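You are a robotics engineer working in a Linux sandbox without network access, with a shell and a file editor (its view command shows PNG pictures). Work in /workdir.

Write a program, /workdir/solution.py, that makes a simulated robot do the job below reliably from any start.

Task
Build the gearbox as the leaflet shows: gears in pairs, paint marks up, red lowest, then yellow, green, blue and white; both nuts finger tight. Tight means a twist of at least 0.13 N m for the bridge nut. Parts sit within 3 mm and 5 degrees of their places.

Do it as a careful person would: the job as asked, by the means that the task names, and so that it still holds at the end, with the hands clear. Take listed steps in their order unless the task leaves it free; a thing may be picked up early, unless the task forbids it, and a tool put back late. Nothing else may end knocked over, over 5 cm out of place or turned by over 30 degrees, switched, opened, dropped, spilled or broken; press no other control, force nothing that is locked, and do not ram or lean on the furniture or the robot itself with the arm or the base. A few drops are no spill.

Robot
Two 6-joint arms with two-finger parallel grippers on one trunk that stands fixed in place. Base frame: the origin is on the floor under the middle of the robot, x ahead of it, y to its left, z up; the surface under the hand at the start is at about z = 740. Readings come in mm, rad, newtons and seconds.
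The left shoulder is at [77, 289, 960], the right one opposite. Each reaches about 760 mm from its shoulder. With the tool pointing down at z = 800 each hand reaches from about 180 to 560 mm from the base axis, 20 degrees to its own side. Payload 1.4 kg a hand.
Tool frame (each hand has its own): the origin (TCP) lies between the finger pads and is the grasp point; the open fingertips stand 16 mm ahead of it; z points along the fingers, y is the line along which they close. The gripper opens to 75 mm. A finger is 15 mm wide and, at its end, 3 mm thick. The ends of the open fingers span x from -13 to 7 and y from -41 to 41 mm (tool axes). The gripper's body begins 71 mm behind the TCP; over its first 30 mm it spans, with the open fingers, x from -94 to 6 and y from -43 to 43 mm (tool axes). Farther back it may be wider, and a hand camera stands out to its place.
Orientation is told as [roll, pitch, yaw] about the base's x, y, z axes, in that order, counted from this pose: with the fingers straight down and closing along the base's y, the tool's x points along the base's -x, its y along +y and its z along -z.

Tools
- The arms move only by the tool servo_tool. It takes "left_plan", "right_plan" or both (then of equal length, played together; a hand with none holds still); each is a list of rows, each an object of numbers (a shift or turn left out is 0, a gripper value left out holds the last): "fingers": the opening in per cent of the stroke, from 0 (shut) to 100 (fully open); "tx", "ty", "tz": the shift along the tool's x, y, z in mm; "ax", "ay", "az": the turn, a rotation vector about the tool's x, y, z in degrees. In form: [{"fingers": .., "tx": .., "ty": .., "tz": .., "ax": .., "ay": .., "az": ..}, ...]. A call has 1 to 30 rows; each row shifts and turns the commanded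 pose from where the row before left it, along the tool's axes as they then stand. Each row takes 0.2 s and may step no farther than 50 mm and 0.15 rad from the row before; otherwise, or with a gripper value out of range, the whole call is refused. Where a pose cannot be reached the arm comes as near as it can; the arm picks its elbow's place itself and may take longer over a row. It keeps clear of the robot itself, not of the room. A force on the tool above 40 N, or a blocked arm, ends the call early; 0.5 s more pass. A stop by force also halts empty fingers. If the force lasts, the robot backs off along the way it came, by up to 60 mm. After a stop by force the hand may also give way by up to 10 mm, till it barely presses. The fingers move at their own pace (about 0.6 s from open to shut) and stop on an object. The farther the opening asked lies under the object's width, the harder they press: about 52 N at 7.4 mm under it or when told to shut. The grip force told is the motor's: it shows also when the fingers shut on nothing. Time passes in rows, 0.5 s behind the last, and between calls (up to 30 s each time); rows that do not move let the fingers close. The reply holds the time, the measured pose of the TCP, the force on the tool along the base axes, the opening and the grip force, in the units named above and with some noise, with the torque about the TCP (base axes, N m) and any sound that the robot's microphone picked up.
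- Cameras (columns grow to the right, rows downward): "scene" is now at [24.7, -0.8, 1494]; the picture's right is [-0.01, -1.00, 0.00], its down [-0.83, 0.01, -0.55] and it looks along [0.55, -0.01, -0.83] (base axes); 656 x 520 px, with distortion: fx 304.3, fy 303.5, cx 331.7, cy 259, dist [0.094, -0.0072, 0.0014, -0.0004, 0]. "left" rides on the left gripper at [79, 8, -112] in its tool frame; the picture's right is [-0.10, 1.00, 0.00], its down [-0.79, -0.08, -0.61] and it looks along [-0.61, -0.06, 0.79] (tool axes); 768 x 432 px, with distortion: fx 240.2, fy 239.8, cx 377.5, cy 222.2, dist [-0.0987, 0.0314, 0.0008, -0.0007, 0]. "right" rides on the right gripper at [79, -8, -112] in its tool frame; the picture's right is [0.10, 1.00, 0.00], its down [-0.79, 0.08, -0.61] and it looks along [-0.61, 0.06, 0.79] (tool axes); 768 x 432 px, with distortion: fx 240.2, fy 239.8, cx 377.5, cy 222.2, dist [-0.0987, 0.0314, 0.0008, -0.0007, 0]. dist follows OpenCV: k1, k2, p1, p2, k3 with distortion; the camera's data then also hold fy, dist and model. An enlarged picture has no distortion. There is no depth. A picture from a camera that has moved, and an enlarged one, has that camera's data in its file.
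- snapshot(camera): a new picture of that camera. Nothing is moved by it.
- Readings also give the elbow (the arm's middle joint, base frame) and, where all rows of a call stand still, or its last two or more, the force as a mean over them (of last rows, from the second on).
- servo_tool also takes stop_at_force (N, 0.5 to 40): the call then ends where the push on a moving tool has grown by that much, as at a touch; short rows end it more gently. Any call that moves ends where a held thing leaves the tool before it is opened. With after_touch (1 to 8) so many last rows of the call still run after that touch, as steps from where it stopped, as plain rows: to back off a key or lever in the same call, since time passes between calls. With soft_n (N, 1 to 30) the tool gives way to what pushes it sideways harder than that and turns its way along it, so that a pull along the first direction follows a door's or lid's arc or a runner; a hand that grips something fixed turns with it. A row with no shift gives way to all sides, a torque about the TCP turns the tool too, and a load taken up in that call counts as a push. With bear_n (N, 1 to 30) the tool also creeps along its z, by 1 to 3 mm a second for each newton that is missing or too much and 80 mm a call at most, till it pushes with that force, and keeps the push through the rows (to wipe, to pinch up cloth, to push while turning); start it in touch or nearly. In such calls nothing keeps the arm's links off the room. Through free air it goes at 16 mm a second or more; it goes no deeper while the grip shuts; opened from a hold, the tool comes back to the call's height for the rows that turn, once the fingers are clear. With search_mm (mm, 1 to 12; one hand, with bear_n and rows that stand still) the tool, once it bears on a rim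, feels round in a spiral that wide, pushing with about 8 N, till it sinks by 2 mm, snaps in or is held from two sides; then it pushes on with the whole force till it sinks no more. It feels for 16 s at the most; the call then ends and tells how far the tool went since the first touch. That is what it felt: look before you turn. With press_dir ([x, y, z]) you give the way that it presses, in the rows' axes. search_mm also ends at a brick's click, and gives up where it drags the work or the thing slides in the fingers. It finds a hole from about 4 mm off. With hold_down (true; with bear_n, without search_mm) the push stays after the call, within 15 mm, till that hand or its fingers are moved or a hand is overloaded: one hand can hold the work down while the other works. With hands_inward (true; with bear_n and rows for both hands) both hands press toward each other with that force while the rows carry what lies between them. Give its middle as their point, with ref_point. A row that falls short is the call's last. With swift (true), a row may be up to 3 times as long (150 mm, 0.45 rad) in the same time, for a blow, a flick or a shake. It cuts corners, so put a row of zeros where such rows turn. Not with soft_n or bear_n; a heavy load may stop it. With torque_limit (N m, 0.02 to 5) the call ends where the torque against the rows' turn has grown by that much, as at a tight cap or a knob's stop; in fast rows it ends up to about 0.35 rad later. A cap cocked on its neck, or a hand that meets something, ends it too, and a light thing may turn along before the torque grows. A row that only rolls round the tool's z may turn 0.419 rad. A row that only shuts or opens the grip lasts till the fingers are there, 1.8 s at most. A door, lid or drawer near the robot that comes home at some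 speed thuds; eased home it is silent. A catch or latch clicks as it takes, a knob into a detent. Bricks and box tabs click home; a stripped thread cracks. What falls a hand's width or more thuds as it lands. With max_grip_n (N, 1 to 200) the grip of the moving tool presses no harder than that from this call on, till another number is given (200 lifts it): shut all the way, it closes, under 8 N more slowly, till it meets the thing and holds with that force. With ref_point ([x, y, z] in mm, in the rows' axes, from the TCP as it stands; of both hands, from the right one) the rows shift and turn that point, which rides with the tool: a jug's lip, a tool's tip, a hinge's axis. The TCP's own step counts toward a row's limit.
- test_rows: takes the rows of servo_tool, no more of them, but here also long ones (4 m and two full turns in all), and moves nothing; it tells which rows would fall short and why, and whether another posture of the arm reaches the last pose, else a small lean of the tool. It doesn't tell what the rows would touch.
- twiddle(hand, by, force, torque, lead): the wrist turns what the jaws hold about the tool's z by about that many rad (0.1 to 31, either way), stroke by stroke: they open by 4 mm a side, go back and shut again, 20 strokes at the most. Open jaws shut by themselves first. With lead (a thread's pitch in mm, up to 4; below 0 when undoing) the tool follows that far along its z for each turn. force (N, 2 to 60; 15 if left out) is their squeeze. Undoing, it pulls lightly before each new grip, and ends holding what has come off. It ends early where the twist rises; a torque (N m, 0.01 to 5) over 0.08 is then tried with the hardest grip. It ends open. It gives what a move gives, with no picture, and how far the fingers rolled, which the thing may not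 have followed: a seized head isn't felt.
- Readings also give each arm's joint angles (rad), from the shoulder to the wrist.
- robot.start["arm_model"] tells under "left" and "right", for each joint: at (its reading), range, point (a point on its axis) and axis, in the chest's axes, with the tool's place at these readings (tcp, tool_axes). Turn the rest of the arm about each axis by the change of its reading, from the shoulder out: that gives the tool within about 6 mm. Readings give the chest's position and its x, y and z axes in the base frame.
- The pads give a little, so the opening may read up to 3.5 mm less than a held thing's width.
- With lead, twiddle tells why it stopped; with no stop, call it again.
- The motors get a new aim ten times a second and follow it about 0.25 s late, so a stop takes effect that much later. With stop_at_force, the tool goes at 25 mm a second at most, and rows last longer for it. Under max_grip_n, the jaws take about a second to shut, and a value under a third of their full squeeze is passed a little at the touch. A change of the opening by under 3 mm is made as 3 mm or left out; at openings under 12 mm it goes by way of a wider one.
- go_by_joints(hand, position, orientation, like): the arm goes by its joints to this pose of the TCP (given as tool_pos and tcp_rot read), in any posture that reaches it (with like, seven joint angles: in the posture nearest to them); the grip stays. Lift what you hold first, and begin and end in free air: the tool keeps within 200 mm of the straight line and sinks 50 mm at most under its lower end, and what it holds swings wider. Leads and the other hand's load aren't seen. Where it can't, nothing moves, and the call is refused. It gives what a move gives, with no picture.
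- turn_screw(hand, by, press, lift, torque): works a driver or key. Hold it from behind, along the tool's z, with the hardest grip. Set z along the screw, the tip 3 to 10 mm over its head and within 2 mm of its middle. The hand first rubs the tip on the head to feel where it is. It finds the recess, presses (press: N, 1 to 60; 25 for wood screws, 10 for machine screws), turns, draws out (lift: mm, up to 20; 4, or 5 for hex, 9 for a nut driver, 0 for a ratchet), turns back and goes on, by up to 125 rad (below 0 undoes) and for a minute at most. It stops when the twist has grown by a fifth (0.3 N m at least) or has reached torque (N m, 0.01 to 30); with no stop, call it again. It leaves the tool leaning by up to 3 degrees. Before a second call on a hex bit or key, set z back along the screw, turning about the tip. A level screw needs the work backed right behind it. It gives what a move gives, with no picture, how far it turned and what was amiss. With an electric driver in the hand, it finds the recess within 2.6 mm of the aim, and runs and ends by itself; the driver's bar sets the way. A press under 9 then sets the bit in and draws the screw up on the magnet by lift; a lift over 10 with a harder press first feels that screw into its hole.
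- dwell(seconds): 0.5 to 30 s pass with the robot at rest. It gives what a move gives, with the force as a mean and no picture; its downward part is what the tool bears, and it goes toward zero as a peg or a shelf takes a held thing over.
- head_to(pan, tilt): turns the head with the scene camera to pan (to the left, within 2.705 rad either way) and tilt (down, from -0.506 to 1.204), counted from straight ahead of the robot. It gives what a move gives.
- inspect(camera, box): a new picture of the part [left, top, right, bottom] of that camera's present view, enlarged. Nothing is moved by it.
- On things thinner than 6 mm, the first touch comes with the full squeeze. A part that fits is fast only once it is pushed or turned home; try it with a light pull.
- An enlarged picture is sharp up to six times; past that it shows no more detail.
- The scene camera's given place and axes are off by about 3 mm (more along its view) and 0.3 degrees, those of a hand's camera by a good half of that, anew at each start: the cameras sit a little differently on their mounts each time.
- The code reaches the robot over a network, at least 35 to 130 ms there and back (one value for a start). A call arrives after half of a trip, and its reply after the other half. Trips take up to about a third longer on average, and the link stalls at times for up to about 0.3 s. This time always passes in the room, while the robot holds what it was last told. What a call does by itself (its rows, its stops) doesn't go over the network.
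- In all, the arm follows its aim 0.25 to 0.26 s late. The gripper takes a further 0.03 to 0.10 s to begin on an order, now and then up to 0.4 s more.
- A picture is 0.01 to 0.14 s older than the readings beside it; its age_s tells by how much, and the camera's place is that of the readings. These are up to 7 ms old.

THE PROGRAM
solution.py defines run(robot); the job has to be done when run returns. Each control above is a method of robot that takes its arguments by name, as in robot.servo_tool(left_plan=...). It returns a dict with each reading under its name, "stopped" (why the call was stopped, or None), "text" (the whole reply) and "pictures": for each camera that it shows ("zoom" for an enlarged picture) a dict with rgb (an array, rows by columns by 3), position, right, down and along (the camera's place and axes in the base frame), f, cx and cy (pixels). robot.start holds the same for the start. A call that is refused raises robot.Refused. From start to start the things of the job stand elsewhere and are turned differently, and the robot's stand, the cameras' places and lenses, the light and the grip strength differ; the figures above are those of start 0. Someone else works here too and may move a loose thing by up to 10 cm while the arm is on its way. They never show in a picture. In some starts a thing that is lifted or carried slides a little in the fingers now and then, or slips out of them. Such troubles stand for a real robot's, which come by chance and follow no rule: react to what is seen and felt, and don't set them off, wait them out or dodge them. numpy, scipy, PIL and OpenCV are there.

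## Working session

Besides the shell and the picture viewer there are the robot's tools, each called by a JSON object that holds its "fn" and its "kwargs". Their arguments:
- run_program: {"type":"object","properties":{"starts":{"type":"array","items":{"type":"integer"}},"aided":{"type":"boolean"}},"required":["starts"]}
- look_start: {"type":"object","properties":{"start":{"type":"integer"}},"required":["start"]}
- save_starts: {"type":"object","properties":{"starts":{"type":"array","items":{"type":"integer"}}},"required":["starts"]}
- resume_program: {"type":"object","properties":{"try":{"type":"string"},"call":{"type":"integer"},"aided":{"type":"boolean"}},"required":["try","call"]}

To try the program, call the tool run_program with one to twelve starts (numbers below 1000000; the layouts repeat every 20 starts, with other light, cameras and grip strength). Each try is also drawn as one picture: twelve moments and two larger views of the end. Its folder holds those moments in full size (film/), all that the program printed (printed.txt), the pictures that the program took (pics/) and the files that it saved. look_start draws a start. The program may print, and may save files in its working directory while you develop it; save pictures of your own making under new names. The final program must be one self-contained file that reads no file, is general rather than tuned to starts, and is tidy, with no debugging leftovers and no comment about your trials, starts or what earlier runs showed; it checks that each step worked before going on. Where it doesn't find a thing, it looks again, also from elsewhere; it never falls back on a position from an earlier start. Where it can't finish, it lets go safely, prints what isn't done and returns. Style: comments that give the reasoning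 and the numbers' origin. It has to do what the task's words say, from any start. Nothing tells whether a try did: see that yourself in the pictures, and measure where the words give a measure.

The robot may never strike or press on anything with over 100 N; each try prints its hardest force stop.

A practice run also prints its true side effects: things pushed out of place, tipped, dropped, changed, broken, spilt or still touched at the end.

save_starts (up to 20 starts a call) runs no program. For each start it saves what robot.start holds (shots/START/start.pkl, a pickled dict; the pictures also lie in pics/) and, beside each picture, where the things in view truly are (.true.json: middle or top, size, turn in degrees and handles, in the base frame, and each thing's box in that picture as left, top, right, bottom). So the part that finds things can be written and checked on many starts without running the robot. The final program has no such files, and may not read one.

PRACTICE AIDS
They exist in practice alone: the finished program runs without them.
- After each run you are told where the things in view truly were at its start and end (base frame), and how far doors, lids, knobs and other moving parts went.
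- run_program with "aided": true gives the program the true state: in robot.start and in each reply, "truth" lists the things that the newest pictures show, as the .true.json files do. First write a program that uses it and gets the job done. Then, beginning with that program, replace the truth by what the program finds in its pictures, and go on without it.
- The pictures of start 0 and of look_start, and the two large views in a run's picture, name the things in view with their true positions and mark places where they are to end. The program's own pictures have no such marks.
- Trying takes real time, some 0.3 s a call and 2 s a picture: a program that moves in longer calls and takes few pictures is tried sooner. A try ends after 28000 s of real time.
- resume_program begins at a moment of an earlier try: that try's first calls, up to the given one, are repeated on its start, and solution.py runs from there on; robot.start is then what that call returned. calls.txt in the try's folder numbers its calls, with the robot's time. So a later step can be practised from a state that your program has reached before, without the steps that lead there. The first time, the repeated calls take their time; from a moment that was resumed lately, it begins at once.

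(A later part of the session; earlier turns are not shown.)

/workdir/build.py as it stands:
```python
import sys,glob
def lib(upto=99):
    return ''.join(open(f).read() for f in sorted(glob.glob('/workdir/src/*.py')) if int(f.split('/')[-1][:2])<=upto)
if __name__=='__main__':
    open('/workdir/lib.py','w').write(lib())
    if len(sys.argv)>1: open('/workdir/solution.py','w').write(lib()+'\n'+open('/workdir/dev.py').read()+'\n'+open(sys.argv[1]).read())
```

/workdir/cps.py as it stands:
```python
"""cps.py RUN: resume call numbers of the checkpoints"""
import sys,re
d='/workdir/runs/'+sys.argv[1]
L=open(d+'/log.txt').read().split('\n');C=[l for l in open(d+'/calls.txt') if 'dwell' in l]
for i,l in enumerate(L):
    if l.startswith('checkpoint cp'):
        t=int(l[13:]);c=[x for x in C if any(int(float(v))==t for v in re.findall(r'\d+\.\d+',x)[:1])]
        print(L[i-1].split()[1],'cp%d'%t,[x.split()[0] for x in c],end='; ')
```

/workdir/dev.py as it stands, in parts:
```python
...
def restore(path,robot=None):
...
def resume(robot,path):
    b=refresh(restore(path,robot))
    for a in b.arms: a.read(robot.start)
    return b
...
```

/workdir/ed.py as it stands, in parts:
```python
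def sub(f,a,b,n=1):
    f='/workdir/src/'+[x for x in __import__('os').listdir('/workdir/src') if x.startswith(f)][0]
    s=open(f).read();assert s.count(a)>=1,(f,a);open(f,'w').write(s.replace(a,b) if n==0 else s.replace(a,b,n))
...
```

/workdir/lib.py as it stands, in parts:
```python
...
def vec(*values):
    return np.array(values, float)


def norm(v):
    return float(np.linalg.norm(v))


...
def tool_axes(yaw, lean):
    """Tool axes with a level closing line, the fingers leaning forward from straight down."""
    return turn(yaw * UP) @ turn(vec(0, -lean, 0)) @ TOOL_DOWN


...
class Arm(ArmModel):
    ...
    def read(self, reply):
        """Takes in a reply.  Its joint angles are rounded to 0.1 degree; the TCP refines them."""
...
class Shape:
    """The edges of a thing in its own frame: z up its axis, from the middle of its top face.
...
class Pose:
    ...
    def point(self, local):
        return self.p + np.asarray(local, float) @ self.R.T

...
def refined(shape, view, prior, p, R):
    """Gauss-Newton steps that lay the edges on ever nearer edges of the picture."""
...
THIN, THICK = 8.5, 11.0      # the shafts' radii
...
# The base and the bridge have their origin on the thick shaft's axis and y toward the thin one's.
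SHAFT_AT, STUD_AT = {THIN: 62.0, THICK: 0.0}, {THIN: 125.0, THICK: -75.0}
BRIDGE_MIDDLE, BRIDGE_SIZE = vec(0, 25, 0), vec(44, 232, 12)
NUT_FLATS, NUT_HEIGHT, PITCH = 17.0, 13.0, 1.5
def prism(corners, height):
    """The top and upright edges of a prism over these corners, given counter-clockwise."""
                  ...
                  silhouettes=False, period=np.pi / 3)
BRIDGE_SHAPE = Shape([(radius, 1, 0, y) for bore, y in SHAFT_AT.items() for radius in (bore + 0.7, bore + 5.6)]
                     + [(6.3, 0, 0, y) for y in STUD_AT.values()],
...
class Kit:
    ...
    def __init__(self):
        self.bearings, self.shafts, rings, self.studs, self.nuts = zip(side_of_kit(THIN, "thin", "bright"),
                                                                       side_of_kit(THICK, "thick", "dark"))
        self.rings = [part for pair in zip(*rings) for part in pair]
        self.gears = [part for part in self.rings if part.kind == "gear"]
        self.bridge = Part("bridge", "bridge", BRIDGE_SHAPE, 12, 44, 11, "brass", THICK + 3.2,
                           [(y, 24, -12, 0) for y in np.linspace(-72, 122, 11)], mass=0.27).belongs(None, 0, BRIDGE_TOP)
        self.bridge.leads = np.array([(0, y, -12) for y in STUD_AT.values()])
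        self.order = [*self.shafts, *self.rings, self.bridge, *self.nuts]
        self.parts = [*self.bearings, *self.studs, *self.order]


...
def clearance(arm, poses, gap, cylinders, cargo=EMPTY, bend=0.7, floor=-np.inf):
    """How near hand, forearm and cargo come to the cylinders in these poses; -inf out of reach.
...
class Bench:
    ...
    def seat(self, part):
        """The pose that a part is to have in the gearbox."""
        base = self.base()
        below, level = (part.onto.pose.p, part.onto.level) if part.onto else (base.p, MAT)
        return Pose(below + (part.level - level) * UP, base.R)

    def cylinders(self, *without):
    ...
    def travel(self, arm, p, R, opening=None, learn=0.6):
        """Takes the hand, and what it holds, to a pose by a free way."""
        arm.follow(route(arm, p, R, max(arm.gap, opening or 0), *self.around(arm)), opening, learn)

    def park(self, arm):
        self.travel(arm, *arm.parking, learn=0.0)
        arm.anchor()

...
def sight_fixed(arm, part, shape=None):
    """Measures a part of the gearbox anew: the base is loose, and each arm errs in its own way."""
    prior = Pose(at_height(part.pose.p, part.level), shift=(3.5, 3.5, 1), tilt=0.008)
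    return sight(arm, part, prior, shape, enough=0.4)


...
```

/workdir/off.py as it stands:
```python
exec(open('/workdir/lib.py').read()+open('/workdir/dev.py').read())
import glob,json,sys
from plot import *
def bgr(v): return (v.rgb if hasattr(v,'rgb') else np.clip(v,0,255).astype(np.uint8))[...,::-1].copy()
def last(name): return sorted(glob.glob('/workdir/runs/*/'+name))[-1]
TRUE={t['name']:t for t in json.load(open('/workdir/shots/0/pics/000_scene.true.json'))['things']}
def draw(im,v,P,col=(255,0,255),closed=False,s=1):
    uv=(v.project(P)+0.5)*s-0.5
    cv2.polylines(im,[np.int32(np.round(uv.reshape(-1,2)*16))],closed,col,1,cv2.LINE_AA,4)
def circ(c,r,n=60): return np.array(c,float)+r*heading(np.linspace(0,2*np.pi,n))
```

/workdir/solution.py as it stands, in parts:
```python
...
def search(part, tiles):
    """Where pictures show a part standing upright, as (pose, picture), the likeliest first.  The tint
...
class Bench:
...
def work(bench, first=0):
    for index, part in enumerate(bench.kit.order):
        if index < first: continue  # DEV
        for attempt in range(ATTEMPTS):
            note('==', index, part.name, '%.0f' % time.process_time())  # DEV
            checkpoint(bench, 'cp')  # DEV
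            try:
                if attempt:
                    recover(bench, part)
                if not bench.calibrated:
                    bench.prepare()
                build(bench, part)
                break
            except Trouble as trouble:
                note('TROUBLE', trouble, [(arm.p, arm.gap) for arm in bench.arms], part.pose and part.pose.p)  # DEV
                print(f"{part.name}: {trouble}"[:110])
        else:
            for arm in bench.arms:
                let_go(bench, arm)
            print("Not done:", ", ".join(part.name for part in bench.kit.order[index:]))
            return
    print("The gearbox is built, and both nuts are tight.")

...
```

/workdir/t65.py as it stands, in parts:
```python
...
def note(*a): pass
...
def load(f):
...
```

```bash
cd /workdir && python3 - <<'E'
import json,glob
seen={}
for f in glob.glob('shots/*/pics/*.true.json'):
    for t in json.load(open(f))['things']: seen.setdefault(t['name'],t)
for k,t in seen.items():
    if 'gear' not in k or 'shaft' in k: print({a:b for a,b in t.items() if a!='box'})
E
cat > e40.py <<'E'
def run(robot):
    b=resume(robot,'/workdir/runs/067_start132/'+CP)
    mid=b.seat(b.kit.bridge).point(BRIDGE_MIDDLE)
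    for arm in b.arms:
        for dx,dy,z,yaw,lean in ((-20,0,960,0,0.45),(-20,0,960,-0.5*arm.side,0.45),(-40,0,990,0,0.45),(-60,0,1000,0,0.35)):
            p,R=vec(mid[0]+dx,mid[1]+dy,z),tool_axes(yaw,lean)
            if clearance(arm,[(p,R)],75,b.cylinders())<0: note('no',arm.name,dx,z,yaw,lean);continue
            b.travel(arm,p,R,opening=75)
            try:
                s,l=(sight_fixed(arm,x).p for x in b.kit.studs)
                sh=[l+(x.station+75)/200*(s-l)-sight_fixed(arm,x).p for x in b.kit.shafts]
                note('ASK',arm.name,dx,z,yaw,lean,sh[0][:2],sh[1][:2],'%.1f'%norm(s-l),'cam',arm.lens.pos-mid)
            except Trouble as t: note('ASK',arm.name,t)
        b.park(arm)
E
python3 cps.py 067_start132 | tr ';' '\n' | grep "^ 16"
```

```text
{'name': 'thin gear shaft', 'centre': [590.0, 225.0, 829.0], 'size': [17.0, 17.0, 155.0], 'yaw': -90.0, 'tilt': 0, 'foot_top_z': [752.0, 907.0]}
{'name': 'small thrust collar', 'centre': [360.0, 65.0, 756.0], 'size': [33.0, 33.0, 8.0], 'yaw': -90.0, 'tilt': 0, 'foot_top_z': [752.0, 760.0]}
{'name': 'small shaft sleeve', 'centre': [355.0, 0.0, 758.0], 'size': [28.0, 28.0, 12.0], 'yaw': -90.0, 'tilt': 0, 'foot_top_z': [752.0, 764.0]}
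{'name': 'thick gear shaft', 'centre': [590.0, -295.0, 829.0], 'size': [22.0, 22.0, 155.0], 'yaw': -90.0, 'tilt': 0, 'foot_top_z': [752.0, 907.0]}
{'name': 'large thrust collar', 'centre': [360.0, -125.0, 756.0], 'size': [38.0, 38.0, 8.0], 'yaw': -90.0, 'tilt': 0, 'foot_top_z': [752.0, 760.0]}
{'name': 'large shaft sleeve', 'centre': [355.0, -60.0, 758.0], 'size': [33.0, 33.0, 12.0], 'yaw': -90.0, 'tilt': 0, 'foot_top_z': [752.0, 764.0]}
 16 cp979 ['620']
```

```bash
cd /workdir && sed -i "s/+CP)/+'cp979.pkl')/" e40.py && python3 build.py e40.py
```

```text
(no output)
```

{"fn": "resume_program", "kwargs": {"try": "067_start132", "call": 620}}

```text
start 132: the program ran to its end; ended at 1023 s after 34 calls; force stops 0; side effects: none; picture: runs/068_start132/film.png
truly, at the start (base frame, mm): thin gear shaft middle [590.0, 225.0, 829.0], turned -90.0 degrees; small thrust collar middle [360.0, 65.0, 756.0], turned -90.0 degrees; red marked bright gear middle [495.0, 240.0, 761.0], turned -90.0 degrees; yellow marked bright gear middle [375.0, 150.0, 761.0], turned -90.0 degrees; green marked bright gear middle [585.0, 150.0, 761.0], turned -90.0 degrees; blue marked bright gear middle [485.0, 160.0, 761.0], turned -90.0 degrees; white marked bright gear middle [390.0, 250.0, 761.0], turned -90.0 degrees; small shaft sleeve middle [355.0, 0.0, 758.0], turned -90.0 degrees; thick gear shaft middle [590.0, -295.0, 829.0], turned -90.0 degrees; large thrust collar middle [360.0, -125.0, 756.0], turned -90.0 degrees; red marked dark gear middle [375.0, -225.0, 761.0], turned -90.0 degrees; yellow marked dark gear middle [510.0, -355.0, 761.0], turned -90.0 degrees; green marked dark gear middle [490.0, -235.0, 761.0], turned -90.0 degrees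; blue marked dark gear middle [395.0, -345.0, 761.0], turned -90.0 degrees; white marked dark gear middle [587.0, -210.0, 761.0], turned -90.0 degrees; large shaft sleeve middle [355.0, -60.0, 758.0], turned -90.0 degrees
truly, at the end (base frame, mm): thin gear shaft middle [475.0, 8.0, 834.0], turned -117.0 degrees; small thrust collar middle [475.0, 8.0, 786.0], turned -60.0 degrees; red marked bright gear middle [475.0, 8.0, 799.0], turned -90.0 degrees; yellow marked bright gear middle [475.0, 8.0, 818.0], turned -72.0 degrees; green marked bright gear middle [475.0, 8.0, 837.0], turned -80.0 degrees; blue marked bright gear middle [475.0, 8.0, 856.0], turned -78.0 degrees; white marked bright gear middle [474.0, 8.0, 875.0], turned -102.0 degrees; small shaft sleeve middle [475.0, 8.0, 891.0], turned -51.0 degrees; thick gear shaft middle [475.0, -54.0, 834.0], turned -59.0 degrees; large thrust collar middle [475.0, -54.0, 786.0], turned -104.0 degrees; red marked dark gear middle [475.0, -55.0, 799.0], turned -44.0 degrees; yellow marked dark gear middle [475.0, -54.0, 818.0], turned -23.0 degrees; green marked dark gear middle [475.0, -54.0, 837.0], turned -39.0 degrees; blue marked dark gear middle [475.0, -54.0, 856.0], turned -22.0 degrees; white marked dark gear middle [475.0, -54.0, 875.0], turned -40.0 degrees; large shaft sleeve middle [475.0, -54.0, 891.0], turned -171.0 degrees
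```

```bash
cd /workdir; grep "^ASK\|^no" runs/068*/log.txt
```

```text
no left -20 960 0 0.45
ASK left -20 960 -0.5 0.45 [ 0.29 -0.89] [ 0.02 -0.81] 200.4 cam [-123.17   64.5   116.33]
no left -40 990 0 0.45
no left -60 1000 0 0.35
ASK right -20 960 0 0.45 [ 0.46 -0.9 ] [ 0.32 -0.98] 200.8 cam [-137.83   -8.41  115.46]
ASK right -20 960 0.5 0.45 [ 0.38 -1.04] [ 0.39 -1.06] 200.9 cam [-117.97  -62.54  112.73]
ASK right -40 990 0 0.45 [ 0.54 -0.97] [ 0.52 -1.08] 200.7 cam [-157.61   -8.04  146.38]
ASK right -60 1000 0 0.35 [ 0.42 -0.79] [ 0.26 -0.88] 200.7 cam [-168.62   -8.71  165.35]
```

```bash
cd /workdir && cat > t74.py <<'E'
exec(open('off.py').read())
obs=[]
for d in sorted(glob.glob('runs/06[37]_*')+glob.glob('runs/057_*')):
    L=open(d+'/log.txt').read().split('\n')
    for i,l in enumerate(L):
        if 'like bridge' in l and float(l.split()[-1])>0.3:
            n=int(L[i-1].split()[1]);obs.append(restore(d+'/obs/%03d.pkl'%n))
side=np.array([((o[3].pos-o[4].p)@o[4].R)[1]>0 for o in obs]);print(len(obs),side.sum())
for off in (0,-0.5,-1):
  for bz in (0,0.5,1,1.5):
    mid=vec(0,25+off,0)
    S=Shape([(radius,bz,0,y) for bore,y in SHAFT_AT.items() for radius in (bore+0.7,bore+5.6)]+[(6.3,0,0,y+off) for y in (125,-75)],
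       lines=prism(mid+BRIDGE_SIZE/2*[[1,1,0],[-1,1,0],[-1,-1,0],[1,-1,0]],12),period=2*np.pi)
    s=np.array([refined(S,v,pr,po.p,po.R).support for _,pr,_,v,po in obs])
    print(off,bz,'%.3f %.3f'%(s[side].mean(),s[~side].mean()))
E
python3 t74.py
```

```text
32 5
0 0 0.610 0.584
0 0.5 0.658 0.660
0 1 0.578 0.650
0 1.5 0.471 0.590
-0.5 0 0.615 0.599
-0.5 0.5 0.668 0.660
-0.5 1 0.622 0.641
-0.5 1.5 0.481 0.584
-1 0 0.612 0.611
-1 0.5 0.692 0.649
-1 1 0.643 0.634
-1 1.5 0.515 0.576
```

```bash
cd /workdir && cat > p5.py <<'E'
from ed import *
sub('45','{THIN: 125.0, THICK: -75.0}','{THIN: 124.0, THICK: -76.0}')
sub('45','vec(0, 25, 0), vec(44','vec(0, 24, 0), vec(44')
sub('45','Shape([(radius, 1, 0, y)','Shape([(radius, 0.5, 0, y)')
sub('45','np.linspace(-72, 122, 11)','np.linspace(-73, 121, 11)')
sub('70','< 1.8:','< 1.6:')
E
python3 p5.py; cat src/10_geometry.py src/20_kinematics.py src/25_arm.py src/30_calibration.py
```

```text
from contextlib import suppress
from copy import copy
from functools import lru_cache
from itertools import combinations_with_replacement, product

import cv2
import numpy as np
import scipy.sparse as sparse
from scipy.sparse.csgraph import connected_components
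from scipy.spatial.distance import cdist
from scipy.spatial.transform import Rotation

# ------------------------------------------------------------------------------------------------
# Geometry.  Lengths are in mm, angles in rad, everything in the base frame unless said otherwise.
# ------------------------------------------------------------------------------------------------
UP = np.array([0.0, 0.0, 1.0])
TOOL_DOWN = np.diag([-1.0, 1.0, -1.0])      # the pose from which roll, pitch and yaw are counted


class Trouble(Exception):
    """A step did not work; the text says what is amiss."""


def vec(*values):
    return np.array(values, float)


def norm(v):
    return float(np.linalg.norm(v))


def unit(v):
    return v / np.maximum(np.linalg.norm(v, axis=-1, keepdims=True), 1e-12)


def wrap(angle, period=2 * np.pi):
    return (angle + period / 2) % period - period / 2


def turn(rotvec):
    return cv2.Rodrigues(np.asarray(rotvec, float))[0]


def turn_of(matrix):
    return Rotation.from_matrix(matrix).as_rotvec()


def squared_up(matrix):
    """The rotation nearest to a matrix whose entries were rounded."""
    u, _, vt = np.linalg.svd(matrix)
    return u @ vt


def cross_matrix(v):
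    return np.cross(np.eye(3), v[..., None, :])


def tool_axes(yaw, lean):
    """Tool axes with a level closing line, the fingers leaning forward from straight down."""
    return turn(yaw * UP) @ turn(vec(0, -lean, 0)) @ TOOL_DOWN


def swing(a, b):
    """The shortest rotation that takes the unit vector a to b."""
    axis = np.cross(a, b)
    return turn(unit(axis) * np.arctan2(norm(axis), a @ b))


def yaw_of(R):
    """How far axes with a level y are turned about the upright."""
    return np.arctan2(-R[0, 1], R[1, 1])


def heading(angle):
    """Level unit vectors at these angles from the base's x."""
    angle = np.asarray(angle, float)
    return np.stack([np.cos(angle), np.sin(angle), np.zeros_like(angle)], -1)


def rigid_fit(a, b):
    """The shift and turn that bring the points a nearest to the points b."""
    a, b = np.array(a), np.array(b)
    R = Rotation.align_vectors(b - b.mean(0), a - a.mean(0))[0].as_matrix()
    return b.mean(0) - R @ a.mean(0), R


def at_height(point, z):
    return vec(point[0], point[1], z)


def sample(image, pixels):
    """An image's channels at these pixels, interpolated."""
    flat = np.asarray(pixels, np.float32).reshape(-1, 2)
    grid = np.resize(flat, (len(flat) // 1024 + 1, 1024, 2))     # remap wants short rows
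    values = cv2.remap(image, grid, None, cv2.INTER_LINEAR, borderMode=cv2.BORDER_REPLICATE)
    return values.reshape(-1, image.shape[2])[:len(flat)].reshape(*np.shape(pixels)[:-1], image.shape[2])


class View:
    """A picture with its camera: R's columns are the picture's right, down and along."""

    def __init__(self, picture):
        self.rgb = picture["rgb"]
        self.image = self.rgb.astype(np.float32)
        self.size = vec(self.rgb.shape[1], self.rgb.shape[0])
        self.pos = np.array(picture["position"], float)
        self.R = squared_up(np.array([picture["right"], picture["down"], picture["along"]]).T)
        self.f = vec(picture["f"], picture.get("fy", picture["f"]))
        self.centre = vec(picture["cx"], picture["cy"]) - 0.5     # told from the pixel's corner
        self.dist = picture.get("dist")
        self.hand = None     # for a hand's camera: the tool's place and axes, its gap, what it holds

    def distort(self, xy):
        if self.dist is None:
            return xy
        k1, k2, p1, p2, k3 = self.dist
        x, y = xy[..., 0], xy[..., 1]
        r2 = x * x + y * y
        gain = 1 + r2 * (k1 + r2 * (k2 + r2 * k3))
        return np.stack([x * gain + 2 * p1 * x * y + p2 * (r2 + 2 * x * x),
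                         y * gain + p1 * (r2 + 2 * y * y) + 2 * p2 * x * y], -1)

    def project(self, points):
        local = (np.asarray(points, float) - self.pos) @ self.R
        # The clip keeps points beside or behind the camera out of the picture.
        xy = np.clip(local[..., :2] / np.maximum(local[..., 2:], 1e-3), -2.5, 2.5)
        return self.distort(xy) * self.f + self.centre

    def bearings(self, pixels):
        """Unit rays through these pixels of an enlarged picture, in the camera's axes."""
        xy = (np.asarray(pixels, float) - self.centre) / self.f
        return unit(np.concatenate([xy, np.ones_like(xy[..., :1])], -1))

    def on_plane(self, pixels, z):
        rays = self.bearings(pixels) @ self.R.T
        return self.pos + rays * ((z - self.pos[2]) / rays[..., 2:])

    def inside(self, pixels, margin=1.0):
        return np.all((pixels >= margin) & (pixels <= self.size - 1 - margin), -1)

    def scale(self, point):
        """Pixels per mm at a point."""
        return self.f[0] / max((point - self.pos) @ self.R[:, 2], 1.0)

    def sample(self, pixels):
        return sample(self.image, pixels)

    def colours(self, points):
        return self.sample(self.project(points))


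# ------------------------------------------------------------------------------------------------
# The arm's kinematics, and how its true pose differs from what the motors tell.
# ------------------------------------------------------------------------------------------------
class Chain:
    """The six moving joints of one arm, from robot.start["arm_model"]."""

    def __init__(self, model, chest):
        self.moving = [i for i, (low, high) in enumerate(model["range"]) if high > low]
        self.q0 = np.array(model["at"])[self.moving]
        self.limits = np.array(model["range"])[self.moving]
        self.points = np.array(model["point"])[self.moving] + chest
        self.axes = unit(np.array(model["axis"])[self.moving])
        self.tcp = np.array(model["tcp"]) + chest
        self.R = squared_up(np.array(model["tool_axes"]).T)

    def moved(self, shift, R):
        """The same chain, turned about the origin and shifted."""
        chain = copy(self)
        chain.points, chain.axes = shift + self.points @ R.T, self.axes @ R.T
        chain.tcp, chain.R = shift + R @ self.tcp, R @ self.R
        return chain

    def frames(self, q):
        """The tool's position and axes, and a point and the axis of each joint."""
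        R, t, points, axes = np.eye(3), np.zeros(3), [], []
        for point, axis, angle in zip(self.points, self.axes, q - self.q0):
            points.append(R @ point + t)
            axes.append(R @ axis)
            step = turn(axis * angle)
            t, R = t + R @ (point - step @ point), R @ step
        return R @ self.tcp + t, R @ self.R, np.array(points), np.array(axes)

    def pose(self, q):
        return self.frames(q)[:2]

    def jacobian(self, q, point=None):
        """Shift of the TCP (or of a point that rides with it) and turn, per rad of each joint."""
        tcp, _, points, axes = self.frames(q)
        return np.vstack([np.cross(axes, (tcp if point is None else point) - points).T, axes.T])

    def solve(self, p, R, q):
        """Joint angles for a pose by damped least squares, and by how much they miss it."""
        weight = np.repeat([1.0, 200.0], 3)      # a turn counts by what it moves the wrist
        for _ in range(30):
            now, axes = self.pose(q)
            miss = weight * np.r_[p - now, turn_of(R @ axes.T)]
            if norm(miss) < 0.005:
                break
            J = weight[:, None] * self.jacobian(q)
            step = np.linalg.solve(J.T @ J + 25 * np.eye(6), J.T @ miss)
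            q = np.clip(q + step * min(1, 0.3 / np.abs(step).max()), *self.limits.T)
        return q, norm(miss)

    def gravity(self, q, load=0.0):
        """The torque (N m) of the links' weight, and of a load (kg) at the TCP, on each joint."""
        tcp, _, points, axes = self.frames(q)
        # Rough masses of upper arm, forearm, the two wrist links and the gripper of a light arm.
        masses = [(1, 1.3, (points[1] + points[2]) / 2), (2, 1.0, (points[2] + points[3]) / 2),
                  (3, 0.45, points[4]), (4, 0.4, points[5]), (5, 0.7, (points[5] + tcp) / 2),
                  (5, load, tcp)]
        torque = np.zeros(6)
        for last, mass, centre in masses:
            lever = np.cross(centre - points[:last + 1], -UP)
            torque[:last + 1] += 9.81e-3 * mass * np.sum(axes[:last + 1] * lever, 1)
        return torque

STROKE = 75.0                # the gripper's full opening
# An arm's errors, with how large each may be before any picture is taken: six joint offsets (the
# tool is told to be off by 2 to 6 degrees), the camera's shift and turn on its mount (told: 1.7 mm
# and 0.17 degrees), the give of joints 2 to 5 under their load, in rad per N m, the play of joint 1,
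# which bears no weight, so that its link trails the motor, and the shoulder's shift and tilt.
ERROR_SPREAD = np.r_[np.radians([0.5, 2, 2, 3, 3, 4]), [1.7] * 3, [0.003] * 3,
                     3e-4, 3e-4, 3e-3, 3e-3, 1.2e-3, [15] * 3, [0.01] * 2]
ERROR_GUESS = np.r_[np.zeros(12), 5e-4, 3e-4, 5e-3, 7e-3, 2.4e-3, np.zeros(5)]
# What the model leaves unexplained in each joint from one posture to the next.
JOINT_SCATTER = np.radians([0.06, 0.04, 0.04, 0.05, 0.07, 0.07])


class Posture:
    """Motor angles, where link 1 lies in its play (-1 to 1), and the load (kg) in the hand."""

    def __init__(self, q, slack=0.0, load=0.0):
        self.q, self.slack, self.load = q, slack, load


class ArmModel:
    """Turns motor angles into the true pose of the tool and of its camera, and back."""

    def __init__(self, name, start):
        self.name = name
        self.chain = Chain(start["arm_model"][name], np.round(start["chest position"]))
        self.links = self.chain      # `chain` is what the robot reckons with, `links` the true one
        self.errors = ERROR_GUESS.copy()
        self.lens = View(start["pictures"][name])
        p, R = self.chain.tcp, self.chain.R
        self.mount = R.T @ (self.lens.pos - p), R.T @ self.lens.R

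    def correct(self, change):
        self.errors = self.errors + change
        shoulder, tilt = self.chain.points[0], turn(np.r_[self.errors[20:], 0])
        self.links = self.chain.moved(shoulder - tilt @ shoulder + self.errors[17:20], tilt)

    def deviation(self, posture):
        """Link angles minus motor angles."""
        give = np.r_[0, self.errors[12:16], 0] * self.chain.gravity(posture.q, posture.load)
        return self.errors[:6] + give + np.r_[posture.slack * self.errors[16], np.zeros(5)]

    def tool_pose(self, posture):
        return self.links.pose(posture.q + self.deviation(posture))

    def true_mount(self):
        return self.mount[0] + self.errors[6:9], turn(self.errors[9:12]) @ self.mount[1]

    def camera_pose(self, posture):
        (p, R), (shift, axes) = self.tool_pose(posture), self.true_mount()
        return p + R @ shift, R @ axes

    def error_effects(self, posture):
        """How each of the errors shifts and turns the camera."""
        q, camera = posture.q + self.deviation(posture), self.camera_pose(posture)[0]
        by_joint, by_shoulder = self.links.jacobian(q, camera), np.eye(6)
        by_load = by_joint * self.chain.gravity(posture.q, posture.load)
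        by_shoulder[:3, 3:] = -cross_matrix(camera - self.links.points[0])
        return np.hstack([by_joint, np.kron(np.eye(2), self.links.pose(q)[1]), by_load[:, 1:5],
                          by_joint[:, :1] * posture.slack, by_shoulder[:, :5]])

# ------------------------------------------------------------------------------------------------
# Self-calibration: the hand cameras see the same corners of the room from many postures, and a
# bundle adjustment finds the joint offsets and camera mounts that make all pictures agree.
# ------------------------------------------------------------------------------------------------
def hand_mask(view):
    """White where a hand camera's whole picture is free of the hand itself."""
    mask = np.full(view.rgb.shape[:2], 255, np.uint8)
    # The fingertips lie just above the picture's middle; the open hand widens below them.
    outline = [(0.37, 0.38), (0.63, 0.38), (0.77, 0.68), (0.72, 1), (0.28, 1), (0.23, 0.68)]
    return cv2.fillPoly(mask, [np.int32(outline * view.size)], 0)


def match_corners(views):
    """SIFT corners followed over the pictures: picture index, track index and bearing of each."""
    sift = cv2.SIFT_create(contrastThreshold=0.015)
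    bearings, looks = [], []
    for view in views:
        keys, look = sift.detectAndCompute(cv2.cvtColor(view.rgb, cv2.COLOR_RGB2GRAY), hand_mask(view))
        # SIFT doubles the picture first, which shifts its corners by a quarter pixel.
        bearings.append(view.bearings(np.array([key.pt for key in keys]) - 0.25))
        looks.append(np.sqrt(look / look.sum(1, keepdims=True)))
    first = np.cumsum([0] + [len(b) for b in bearings])
    links = []
    for i in range(len(views)):
        for j in range(i):
            alike = looks[i] @ looks[j].T
            a, b = np.arange(len(alike)), alike.argmax(1)
            mutual, best = alike.argmax(0)[b] == a, alike[a, b]
            alike[a, b] = -1
            clear = mutual & (1 - best < 0.75 ** 2 * (1 - alike.max(1)))     # Lowe's ratio test
            a, b = a[clear], b[clear]
            if len(a) < 20:
                continue
            x, y = bearings[i][a], bearings[j][b]
            _, fits = cv2.findEssentialMat(x[:, :2] / x[:, 2:], y[:, :2] / y[:, 2:], np.eye(3),
                                           cv2.USAC_MAGSAC, 0.999, 1 / views[i].f[0])
            if fits is not None and fits.sum() >= 20:
                links.append(np.c_[first[i] + a, first[j] + b][fits[:, 0] > 0])
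    if not links:
        raise Trouble("the hand cameras show nothing to calibrate on")
    links = np.vstack(links)
    graph = sparse.coo_matrix((np.ones(len(links)), links.T), shape=(first[-1],) * 2)
    track = connected_components(graph, directed=False)[1]
    picture = np.repeat(np.arange(len(views)), np.diff(first))
    length = np.bincount(track)
    pictures_in = np.bincount(np.unique(np.c_[track, picture], axis=0)[:, 0])
    keep = ((length >= 3) & (length == pictures_in))[track]
    return picture[keep], np.unique(track[keep], return_inverse=True)[1], np.vstack(bearings)[keep]


def summed(index, values, count):
    total = np.zeros((count,) + values.shape[1:])
    np.add.at(total, index, values)
    return total


def triangulate(positions, rays, track, pull=3e-4):
    """The point nearest to each track's rays; rays that hardly cross give one 0.6 m away."""
    count = track.max() + 1
    across = np.eye(3) - rays[:, :, None] * rays[:, None, :]
    A = summed(track, across + pull * np.eye(3), count)
    b = summed(track, np.einsum("nij,nj->ni", across, positions) + pull * (positions + 600 * rays),
               count)
    return np.linalg.solve(A, b[..., None])[..., 0]


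def adjust_bundle(shots, picture, track, bearing):
    """Fits each arm's `errors` to its shots, a list of (arm, posture, view).

    The unknowns are the corners, each picture's own pose, and the arms' errors; each pose is tied
    to what its arm's model gives.  Returns the median miss of a corner in pixels.
    """
    arms = list(dict.fromkeys(arm for arm, _, _ in shots))
    n, m, count, size = len(shots), len(arms), track.max() + 1, len(ERROR_SPREAD)
    focal = shots[0][2].f[0]
    pos, R = map(np.array, zip(*[arm.camera_pose(posture) for arm, posture, _ in shots]))
    corners = None
    for scale in [20] * 5 + [5] * 5 + [2] * 3 + [0] + [2] * 4 + [0.5] * 12:    # px; 0: start anew
        rays = np.einsum("nij,nj->ni", R[picture], bearing)
        if corners is None or not scale:
            corners = triangulate(pos[picture], rays, track)
        if not scale:
            continue
        reach = corners[track] - pos[picture]
        length = np.linalg.norm(reach, axis=1)
        way = reach / length[:, None]
        miss = focal * (way - rays)
        weight = 1 / (scale ** 2 + np.sum(miss ** 2, 1))        # Cauchy: outliers count little
        Jx = focal * (np.eye(3) - way[:, :, None] * way[:, None, :]) / length[:, None, None]
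        Jc = np.concatenate([-Jx, focal * cross_matrix(rays)], 2)
        JxT, JcT = (weight[:, None, None] * J.transpose(0, 2, 1) for J in (Jx, Jc))
        depth = np.bincount(track, length) / np.bincount(track)
        Hx = summed(track, JxT @ Jx, count) + np.eye(3) * (4 / (scale * depth) ** 2)[:, None, None]
        gx = summed(track, np.einsum("nij,nj->ni", JxT, miss), count).ravel()
        rows, cols = np.broadcast_arrays(6 * picture[:, None, None] + np.arange(6)[:, None],
                                         3 * track[:, None, None] + np.arange(3))
        W = sparse.csr_matrix(((JcT @ Jx).ravel(), (rows.ravel(), cols.ravel())),
                              shape=(6 * n, 3 * count))
        Hx_inv = sparse.bsr_matrix((np.linalg.inv(Hx), np.arange(count), np.arange(count + 1)))

        # Normal equations with the corners eliminated, then the ties and the priors on top.
        H, g = np.zeros((6 * n + size * m,) * 2), np.zeros(6 * n + size * m)
        H[:6 * n, :6 * n] = (sparse.block_diag(list(summed(picture, JcT @ Jc, n)))
                             - W @ Hx_inv @ W.T).toarray()
        g[:6 * n] = (summed(picture, np.einsum("nij,nj->ni", JcT, miss), n).ravel()
                     - W @ (Hx_inv @ gx))
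        for i, (arm, posture, _) in enumerate(shots):
            model_pos, model_R = arm.camera_pose(posture)
            by_joint = arm.chain.jacobian(posture.q, model_pos)
            spread = by_joint * JOINT_SCATTER @ (by_joint * JOINT_SCATTER).T
            tie = np.linalg.inv(spread + np.diag(np.repeat([0.2, 3e-4], 3) ** 2))
            J = np.hstack([np.eye(6), -arm.error_effects(posture)])
            index = np.r_[6 * i + np.arange(6), 6 * n + size * arms.index(arm) + np.arange(size)]
            H[np.ix_(index, index)] += J.T @ tie @ J
            g[index] += J.T @ tie @ np.r_[pos[i] - model_pos, turn_of(R[i] @ model_R.T)]
        prior = np.tile(ERROR_SPREAD, m) ** -2.0
        H[6 * n:, 6 * n:] += np.diag(prior)
        g[6 * n:] += prior * np.concatenate([arm.errors - ERROR_GUESS for arm in arms])

        step = -np.linalg.solve(H, g)
        moves = step[:6 * n].reshape(n, 6)
        shift = -(Hx_inv @ (gx + W.T @ step[:6 * n])).reshape(-1, 3)
        corners += shift * np.minimum(1, 0.3 * depth / (np.linalg.norm(shift, axis=1) + 1e-9))[:, None]
        pos, R = pos + moves[:, :3], Rotation.from_rotvec(moves[:, 3:]).as_matrix() @ R
        for arm, change in zip(arms, step[6 * n:].reshape(m, size)):
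            arm.correct(change)
    return float(np.median(np.linalg.norm(miss, axis=1)))
```

```bash
cd /workdir && cat src/52_fallen.py src/55_room.py; cat build.py
```

```text
# ------------------------------------------------------------------------------------------------
# Finding a part that has fallen, and may lie any way.
# ------------------------------------------------------------------------------------------------
# For each kind of part: the steps in place and turn that its edges cannot slip through, and how far
# from upright it may lie.  Rings and shafts are alike at both ends, and the long bridge lands flat.
LYING = {"shaft": (3.0, 0.09, np.pi / 2), "ring": (1.5, 0.22, np.pi / 2), "gear": (1.5, 0.22, np.pi),
         "nut": (1.5, 0.22, np.pi), "bridge": (3.0, 0.1, 0.2)}


def changes(before, after):
    """The areas of the table that look different in two sets of tiles from the same place."""
    grid = table_grid(TABLE, 1.5, MAT + 12)
    differs = np.zeros(grid.shape, np.float32)
    for (old, (x0, x1, y0, y1)), (new, _) in zip(before, after):
        within = np.all((grid[..., :2] >= (x0, y0)) & (grid[..., :2] < (x1, y1)), -1)
        differs[within] = new.colours(grid[within]) - old.colours(grid[within])
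    # Smoothed so, the pictures' grain stays under 6 grey levels, and a part gives 20 and more.
    differs = cv2.GaussianBlur(np.abs(cv2.GaussianBlur(differs, (0, 0), 1)).max(2), (0, 0), 4)
    count, labels = cv2.connectedComponents(np.uint8(differs > 14))
    patches = [grid[labels == label] for label in range(1, count)]
    return [area_round(patch, 6) for patch in patches if len(patch) > 20]


def area_round(points, margin):
    (x0, y0, _), (x1, y1, _) = np.min(points, 0) - margin, np.max(points, 0) + margin
    return x0, x1, y0, y1


def middle_of(area):
    return vec(np.mean(area[:2]), np.mean(area[2:]), MAT + 12)


def leanings(step, most):
    """Turns that lean the upright every way by up to `most`, about `step` apart."""
    rounds = [(tilt, int(2 * np.pi * np.sin(tilt) / step) + 1) for tilt in np.linspace(0, most, round(most / step) + 1)]
    return [turn(tilt * axis) for tilt, count in rounds for axis in heading(2 * np.pi * np.arange(count) / count)]


def tinted(part, view, p, R):
    """0 to 1: how well the colours at these places suit the part's top; a gear's underside is bare."""
    shows = (part.kind != "bridge") & ((view.pos - p) @ R[:, 2] > (0 if part.kind == "gear" else -np.inf))
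    return np.where(shows, tint_likeness(view.colours(p[..., None, :] + part.mark[::3] @ R.T), part.tint).mean(-1), 0.7)


def telling(part, view, p, R):
    """Whether a fit at this pose would mean anything: seen edge-on a gear fits any line, and seen
    end-on a shaft fits any ring."""
    facing = np.abs(unit(view.pos - p) @ R[:, 2])
    return facing > 0.4 if part.kind == "gear" else facing < (0.8 if part.kind == "shaft" else 1.1)


def resting_poses(part, view, area, count):
    """The poses of a coarse grid, with the part's lowest point on the mat, that suit a picture best."""
    step, spacing, most = LYING[part.kind]
    shape = part.whole.round_part() if part.kind == "gear" else part.whole
    body, rays = points_of(part.blocks)[:, :3] - part.centre, table_grid(area, step, MAT + 12) - view.pos
    blur, poses = step * view.scale(middle_of(area)), []
    for lean, spin in product(leanings(spacing, most), np.arange(0, shape.period or spacing, spacing)):
        R = lean @ turn(spin * UP)
        places = view.pos + rays * (MAT - (body @ R[2]).min() - view.pos[2]) / rays[..., 2:] - R @ part.centre
        middle, usable = places.mean((0, 1)), telling(part, view, places, R)
        if usable.any():
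            score = (edge_scores(shape, view, middle, R, places - middle, blur)
                     * (0.3 + tinted(part, view, places, R)) * usable)
            poses += [(score.flat[i], places.reshape(-1, 3)[i], R) for i in peaks(score, 3)]
    return [pose[1:] for pose in sorted(poses, key=lambda pose: -pose[0])[:count]]


def shaken(shape, view, p, R, reach, angle):
    """The best of many poses within so much of a shift and a turn from p, R: its score, p and R."""
    shifts, spins = np.random.default_rng(0).uniform(-1, 1, (2, 1500, 3)) * vec(reach, angle)[:, None, None]
    score = edge_scores(shape, view, p, R, shifts, max(0.6 * reach * view.scale(p), 1), spins)
    best, pivot = score.argmax(), visible_edges(shape, view, p, R)[0].mean(0)
    return score[best], pivot + shifts[best] + turn(spins[best]) @ (p - pivot), turn(spins[best]) @ R


def search_fallen(part, view, area):
    """Where a picture shows a part in an area of the table: the likeliest poses, as (likeness, pose)."""
    (step, spacing, _), shape, found = LYING[part.kind], part.whole, []
    rough = [shaken(shape, view, p, R, step, 0.7 * spacing) for p, R in resting_poses(part, view, area, 120)]
    for _, p, R in sorted(rough, key=lambda r: -r[0] * (0.3 + tinted(part, view, *r[1:])))[:12]:
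        _, p, R = shaken(shape, view, p, R, 0.6 * step, 0.3 * spacing)
        prior, ray = Pose(p + R @ part.centre, R, 0.7, 0.08, 0.05), unit(p - view.pos)
        prior.cov[:3, :3] += np.outer(ray, ray) * 8 ** 2     # it may rest on something else
        pose = prior = prior.at(-part.centre)
        for _ in range(2):
            pose = refined(shape, view, prior, pose.p, pose.R)
        # Teeth fit many things by chance, so the circles count by themselves; and a part rather lies
        # low than stands on end.
        rounds = fit(shape.round_part(), view, Pose(pose.p, pose.R, 0.3)).support
        found.append((np.sqrt(pose.support * rounds * tinted(part, view, pose.p, pose.R)) * telling(part, view, pose.p, pose.R)
                      * np.exp(-max(pose.point(part.centre)[2] - MAT - 15, 0) / 150), pose))
    return found


# ------------------------------------------------------------------------------------------------
# Keeping clear.  What stands on the mat is a list of upright cylinders (x, y, radius, top), and
# what moves is a cloud of spheres (x, y, z, radius).
# ------------------------------------------------------------------------------------------------
EMPTY = np.zeros((0, 4))


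def spheres_along(a, b, radius, pitch=7.0):
    a, b = np.asarray(a, float), np.asarray(b, float)
    return np.linspace(np.r_[a, radius], np.r_[b, radius], int(norm(b - a) / pitch) + 2)


@lru_cache(maxsize=64)
def hand_spheres(gap, side):
    """The hand in the tool's axes, measured in the other hand's pictures: the fingers, which widen
    and thicken toward the body, the body's face, its motor, and the camera on its bar."""
    cloud = []
    for back, sign in product(np.linspace(0, 78, 13), (-1, 1)):
        far, thick = np.interp(back, (0, 42, 58, 66), (-5, -43, -70, -100)), 3 + back / 3
        for y in (gap / 2, gap / 2 + thick):
            cloud.append(spheres_along((7, sign * y, 16 - back), (far, sign * y, 16 - back), 0))
    cloud += [spheres_along((5, y, -67), (-92, y, -67), 5) for y in np.linspace(-38, 38, 11)]
    cloud += [spheres_along((-44, 0, -95), (-44, 0, -190), 32, 15),
              spheres_along((0, 8 * side, -123), (88, 8 * side, -123), 8),
              spheres_along((86, 8 * side, -120), (90, 8 * side, -124), 19)]
    return np.vstack(cloud)


def placed(spheres, p, R):
    return np.c_[p + spheres[:, :3] @ R.T, spheres[:, 3]]


def points_of(blocks):
    """Points on the sides and faces of these blocks, as spheres of no size."""
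    cloud = []
    for y, radius, low, high in blocks:
        sides = product([radius], np.linspace(low, high, int((high - low) / 15) + 2))
        for r, z in (*sides, *product(np.arange(0.1, radius - 4, 9), (low, high))):
            cloud.append(vec(0, y, z) + r * heading(np.arange(0, 2 * np.pi, 8 / r)))
    return np.pad(np.vstack(cloud), ((0, 0), (0, 1)))


def cylinders_of(blocks, pose):
    """Cylinders that hold these blocks; blocks that lie or lean are covered by many thin ones."""
    if abs(pose.axis[2]) > 0.99:
        return [(*pose.point((0, y, high))[:2], radius, max(pose.point([(0, y, low), (0, y, high)])[:, 2]))
                for y, radius, low, high in blocks]
    return [(x, y, 2, z + 1) for x, y, z in pose.point(points_of(blocks)[:, :3])]


def distance(spheres, cylinders):
    """The least distance between a cloud and the cylinders; below 0 where they overlap."""
    aside = np.linalg.norm(spheres[:, None, :2] - cylinders[:, :2], axis=2) - cylinders[:, 2]
    above = spheres[:, 2:3] - cylinders[:, 3]
    apart = np.hypot(np.maximum(aside, 0), np.maximum(above, 0)) + np.minimum(np.maximum(aside, above), 0)
    return float(np.min(apart - spheres[:, 3:]))


def clearance(arm, poses, gap, cylinders, cargo=EMPTY, bend=0.7, floor=-np.inf):
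    """How near hand, forearm and cargo come to the cylinders in these poses; -inf out of reach.
    It looks no further once the room is under `floor`."""
    least, links, hand = np.inf, None, np.vstack([hand_spheres(round(gap), arm.side), cargo])
    for p, R in poses:
        links = arm.links_for(p, R, links, bend)
        if links is None:
            return -np.inf
        elbow, wrist = arm.links.frames(links)[2][2:4]
        motors = spheres_along(p + R @ vec(-44, 0, -166), wrist, 50, 25)
        cloud = np.vstack([placed(hand, p, R), motors, spheres_along(elbow, wrist, 45, 30)])
        least = min(least, distance(cloud, cylinders))
        if least < floor:
            break
    return least


def detours(p0, R0, p, R):
    """Ways between two poses as lists of legs, the shortest first: straight, over what is between
    them, or round it on the near or the far side, turning the hand evenly, early or late."""
    ways = []
    for option in product((0, 15, 30, 50, 80, 120, 170, 230), (0, -60, -130, 60, 120), (0, 1), (0, -0.35, 0.35), (0, -0.5, 0.5)):
        rise, aside, arch, along, early = option
        a, b = (at_height(end, max(end[2], min(p0[2], p[2]) + rise)) for end in (p0, p))
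        via = a + (0.5 + along) * (b - a) + vec(aside, 0, 0)
        via = at_height(via, max(a[2], b[2]) if arch else via[2]), turn((0.5 + early) * turn_of(R @ R0.T)) @ R0
        corners = [(p0, R0), (a, R0), via, (b, R), (p, R)] if any(option) else [(p0, R0), (p, R)]
        legs = [(a, b) for a, b in zip(corners, corners[1:]) if norm(a[0] - b[0]) + norm(a[1] - b[1]) > 1e-3]
        ways.append((sum(norm(a[0] - b[0]) for a, b in legs) + 20 * abs(early) + 60 * abs(along), legs))
    return [legs for _, legs in sorted(ways, key=lambda way: way[0])]


def route(arm, p, R, gap, cylinders, cargo):
    """Poses that lead to p, R by the shortest way that has room to spare, else by the roomiest."""
    bend = min(0.55, (arm.posture.q + arm.deviation(arm.posture))[2] - 0.15)     # it may begin stretched
    room_at = lambda poses, floor: clearance(arm, poses, gap, cylinders, cargo, bend, floor)
    ends = min(room_at([end], -np.inf) for end in (arm.goal, (p, R)))    # no way has more room
    most, best = min(0, ends - 3), None
    for legs in detours(*arm.goal, p, R):
        room = room_at([pose for a, b in legs for pose in arm.poses_to(*b, 12, a)], most + 0.5)
        if room > most + 0.5:
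            most, best = room, [pose for a, b in legs for pose in arm.poses_to(*b, 30, a)] or [(p, R)]
        if most > min(18, ends - 2):
            break
    if best is None:
        raise Trouble(f"the {arm.name} hand finds no free way")
    return best
import sys,glob
def lib(upto=99):
    return ''.join(open(f).read() for f in sorted(glob.glob('/workdir/src/*.py')) if int(f.split('/')[-1][:2])<=upto)
if __name__=='__main__':
    open('/workdir/lib.py','w').write(lib())
    if len(sys.argv)>1: open('/workdir/solution.py','w').write(lib()+'\n'+open('/workdir/dev.py').read()+'\n'+open(sys.argv[1]).read())
```

```bash
cd /workdir && cat > header.txt <<'E'
"""Builds the five-speed gearbox as its leaflet shows: the shafts, the collars, the gear pairs from red
to white, the sleeves, the bridge, and the two nuts.

The arms are soft and their readings are some degrees off, while the parts fit to half a millimetre.
So the arms first calibrate themselves by their cameras.  Then, for each part, the scene camera tells
where it is, and the hand's camera measures it before the grip, in the fingers, and against the place
that it is going to.  Each step is checked by sight; a part that was moved or has fallen is looked
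for, taken up as it lies, and put in again.
"""
E
cat > final.py <<'E'
import re,sys
from build import lib
s=lib()
s='\n'.join(l for l in s.split('\n') if not l.endswith('# DEV'))
a='def run(robot):\n    work(Bench(robot))\n\n\ndef work(bench, first=0):\n';assert a in s
s=s.replace(a,'def run(robot):\n    bench = Bench(robot)\n').replace('"[:110])','")')
s=re.sub(r'\n+(# -{90,}\n# [A-Z])',r'\n\n\n\1',s)
s=open('header.txt').read()+s
open(sys.argv[1] if len(sys.argv)>1 else 'solution.py','w').write(s)
assert not re.search(r'\bnote\(|\bst\(|checkpoint|\.dev\b|located\(',s)
E
python3 final.py fin.py; wc fin.py; awk 'length>120 {print FILENAME": "FNR": "length}' fin.py; python3 -m pyflakes fin.py 2>&1 | head; python3 - <<'E'
import ast,re,collections
s=open('/workdir/fin.py').read();t=ast.parse(s)
names=[n.name for n in ast.walk(t) if isinstance(n,(ast.FunctionDef,ast.ClassDef))]
for n in t.body:
    if isinstance(n,ast.Assign):
        names+=[x.id for tg in n.targets for x in ast.walk(tg) if isinstance(x,ast.Name)]
    if isinstance(n,(ast.Import,ast.ImportFrom)): names+=[a.asname or a.name for a in n.names]
used=collections.Counter([n.id for n in ast.walk(t) if isinstance(n,ast.Name) and isinstance(n.ctx,ast.Load)]+[n.attr for n in ast.walk(t) if isinstance(n,ast.Attribute) and isinstance(n.ctx,ast.Load)])
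print('unused',[n for n in names if not used[n]])
print('attrs never read',{n.attr for n in ast.walk(t) if isinstance(n,ast.Attribute) and isinstance(n.ctx,ast.Store) and not used[n.attr]})
for f in ast.walk(t):
    if isinstance(f,ast.FunctionDef):
        st={n.id for n in ast.walk(f) if isinstance(n,ast.Name) and isinstance(n.ctx,ast.Store)}|{a.arg for a in f.args.args}
        ld={n.id for n in ast.walk(f) if isinstance(n,ast.Name) and isinstance(n.ctx,ast.Load)}
        if st-ld-{'_','self'}: print(f.name,st-ld-{'_','self'})
E
awk '{print length}' fin.py | sort -n | awk '{a[NR]=$1} END{print a[int(NR*0.9)],a[int(NR*0.97)],a[NR]}'
```

```text
  2440  16814 125658 fin.py
fin.py: 638: 121
fin.py: 940: 121
fin.py: 1276: 127
fin.py: 1360: 129
fin.py: 1909: 121
fin.py: 1929: 123
fin.py: 2168: 121
python3.13: No module named pyflakes
unused ['run', 'on_plane', 'sees']
attrs never read {'force'}
98 107 129
```

```bash
cd /workdir && awk 'length>120 {print FNR": "$0}' fin.py; grep -n "self.force\|self.torque\|arm.force\|\.reply" fin.py; grep -n -i "trial\|start [0-9]\|earlier run\|runs showed\|dev\b" fin.py
```

```text
638:             rows.append(np.stack([vec(0, sum(y), z) + radius * out, np.cross(UP, out), face * out, 0 * out, 0 * out], 1))
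940:                      lines=prism(BRIDGE_MIDDLE + BRIDGE_SIZE / 2 * [[1, 1, 0], [-1, 1, 0], [-1, -1, 0], [1, -1, 0]], 12),
1276:         found.append((np.sqrt(pose.support * rounds * tinted(part, view, pose.p, pose.R)) * telling(part, view, pose.p, pose.R)
1360:     for option in product((0, 15, 30, 50, 80, 120, 170, 230), (0, -60, -130, 60, 120), (0, 1), (0, -0.35, 0.35), (0, -0.5, 0.5)):
1909:         width, waists, shifts = outer - part.bore + 2, [-18.0], np.outer((1, -1), vec(0, (outer + part.bore - 2) / 2, 0))
1929:     taking = np.vstack([placed(hand_spheres(round(part.width + 12), taker.side), *pose) for pose in column(taken, (0, 20))]
2168:             room = min(ROOMY, distance(placed(points_of(bridge.blocks), turned.point(-BRIDGE_MIDDLE), turned.R), others),
340:        self.gap, self.force = float(value("finger_gap")), value("ft_force")
341:        self.torque, self.reply = value("torque"), reply
428:            why = self.reply["stopped"]
465:        (p, R), angles = self.parking, self.reply[f"{self.name}_joint angles"]
```

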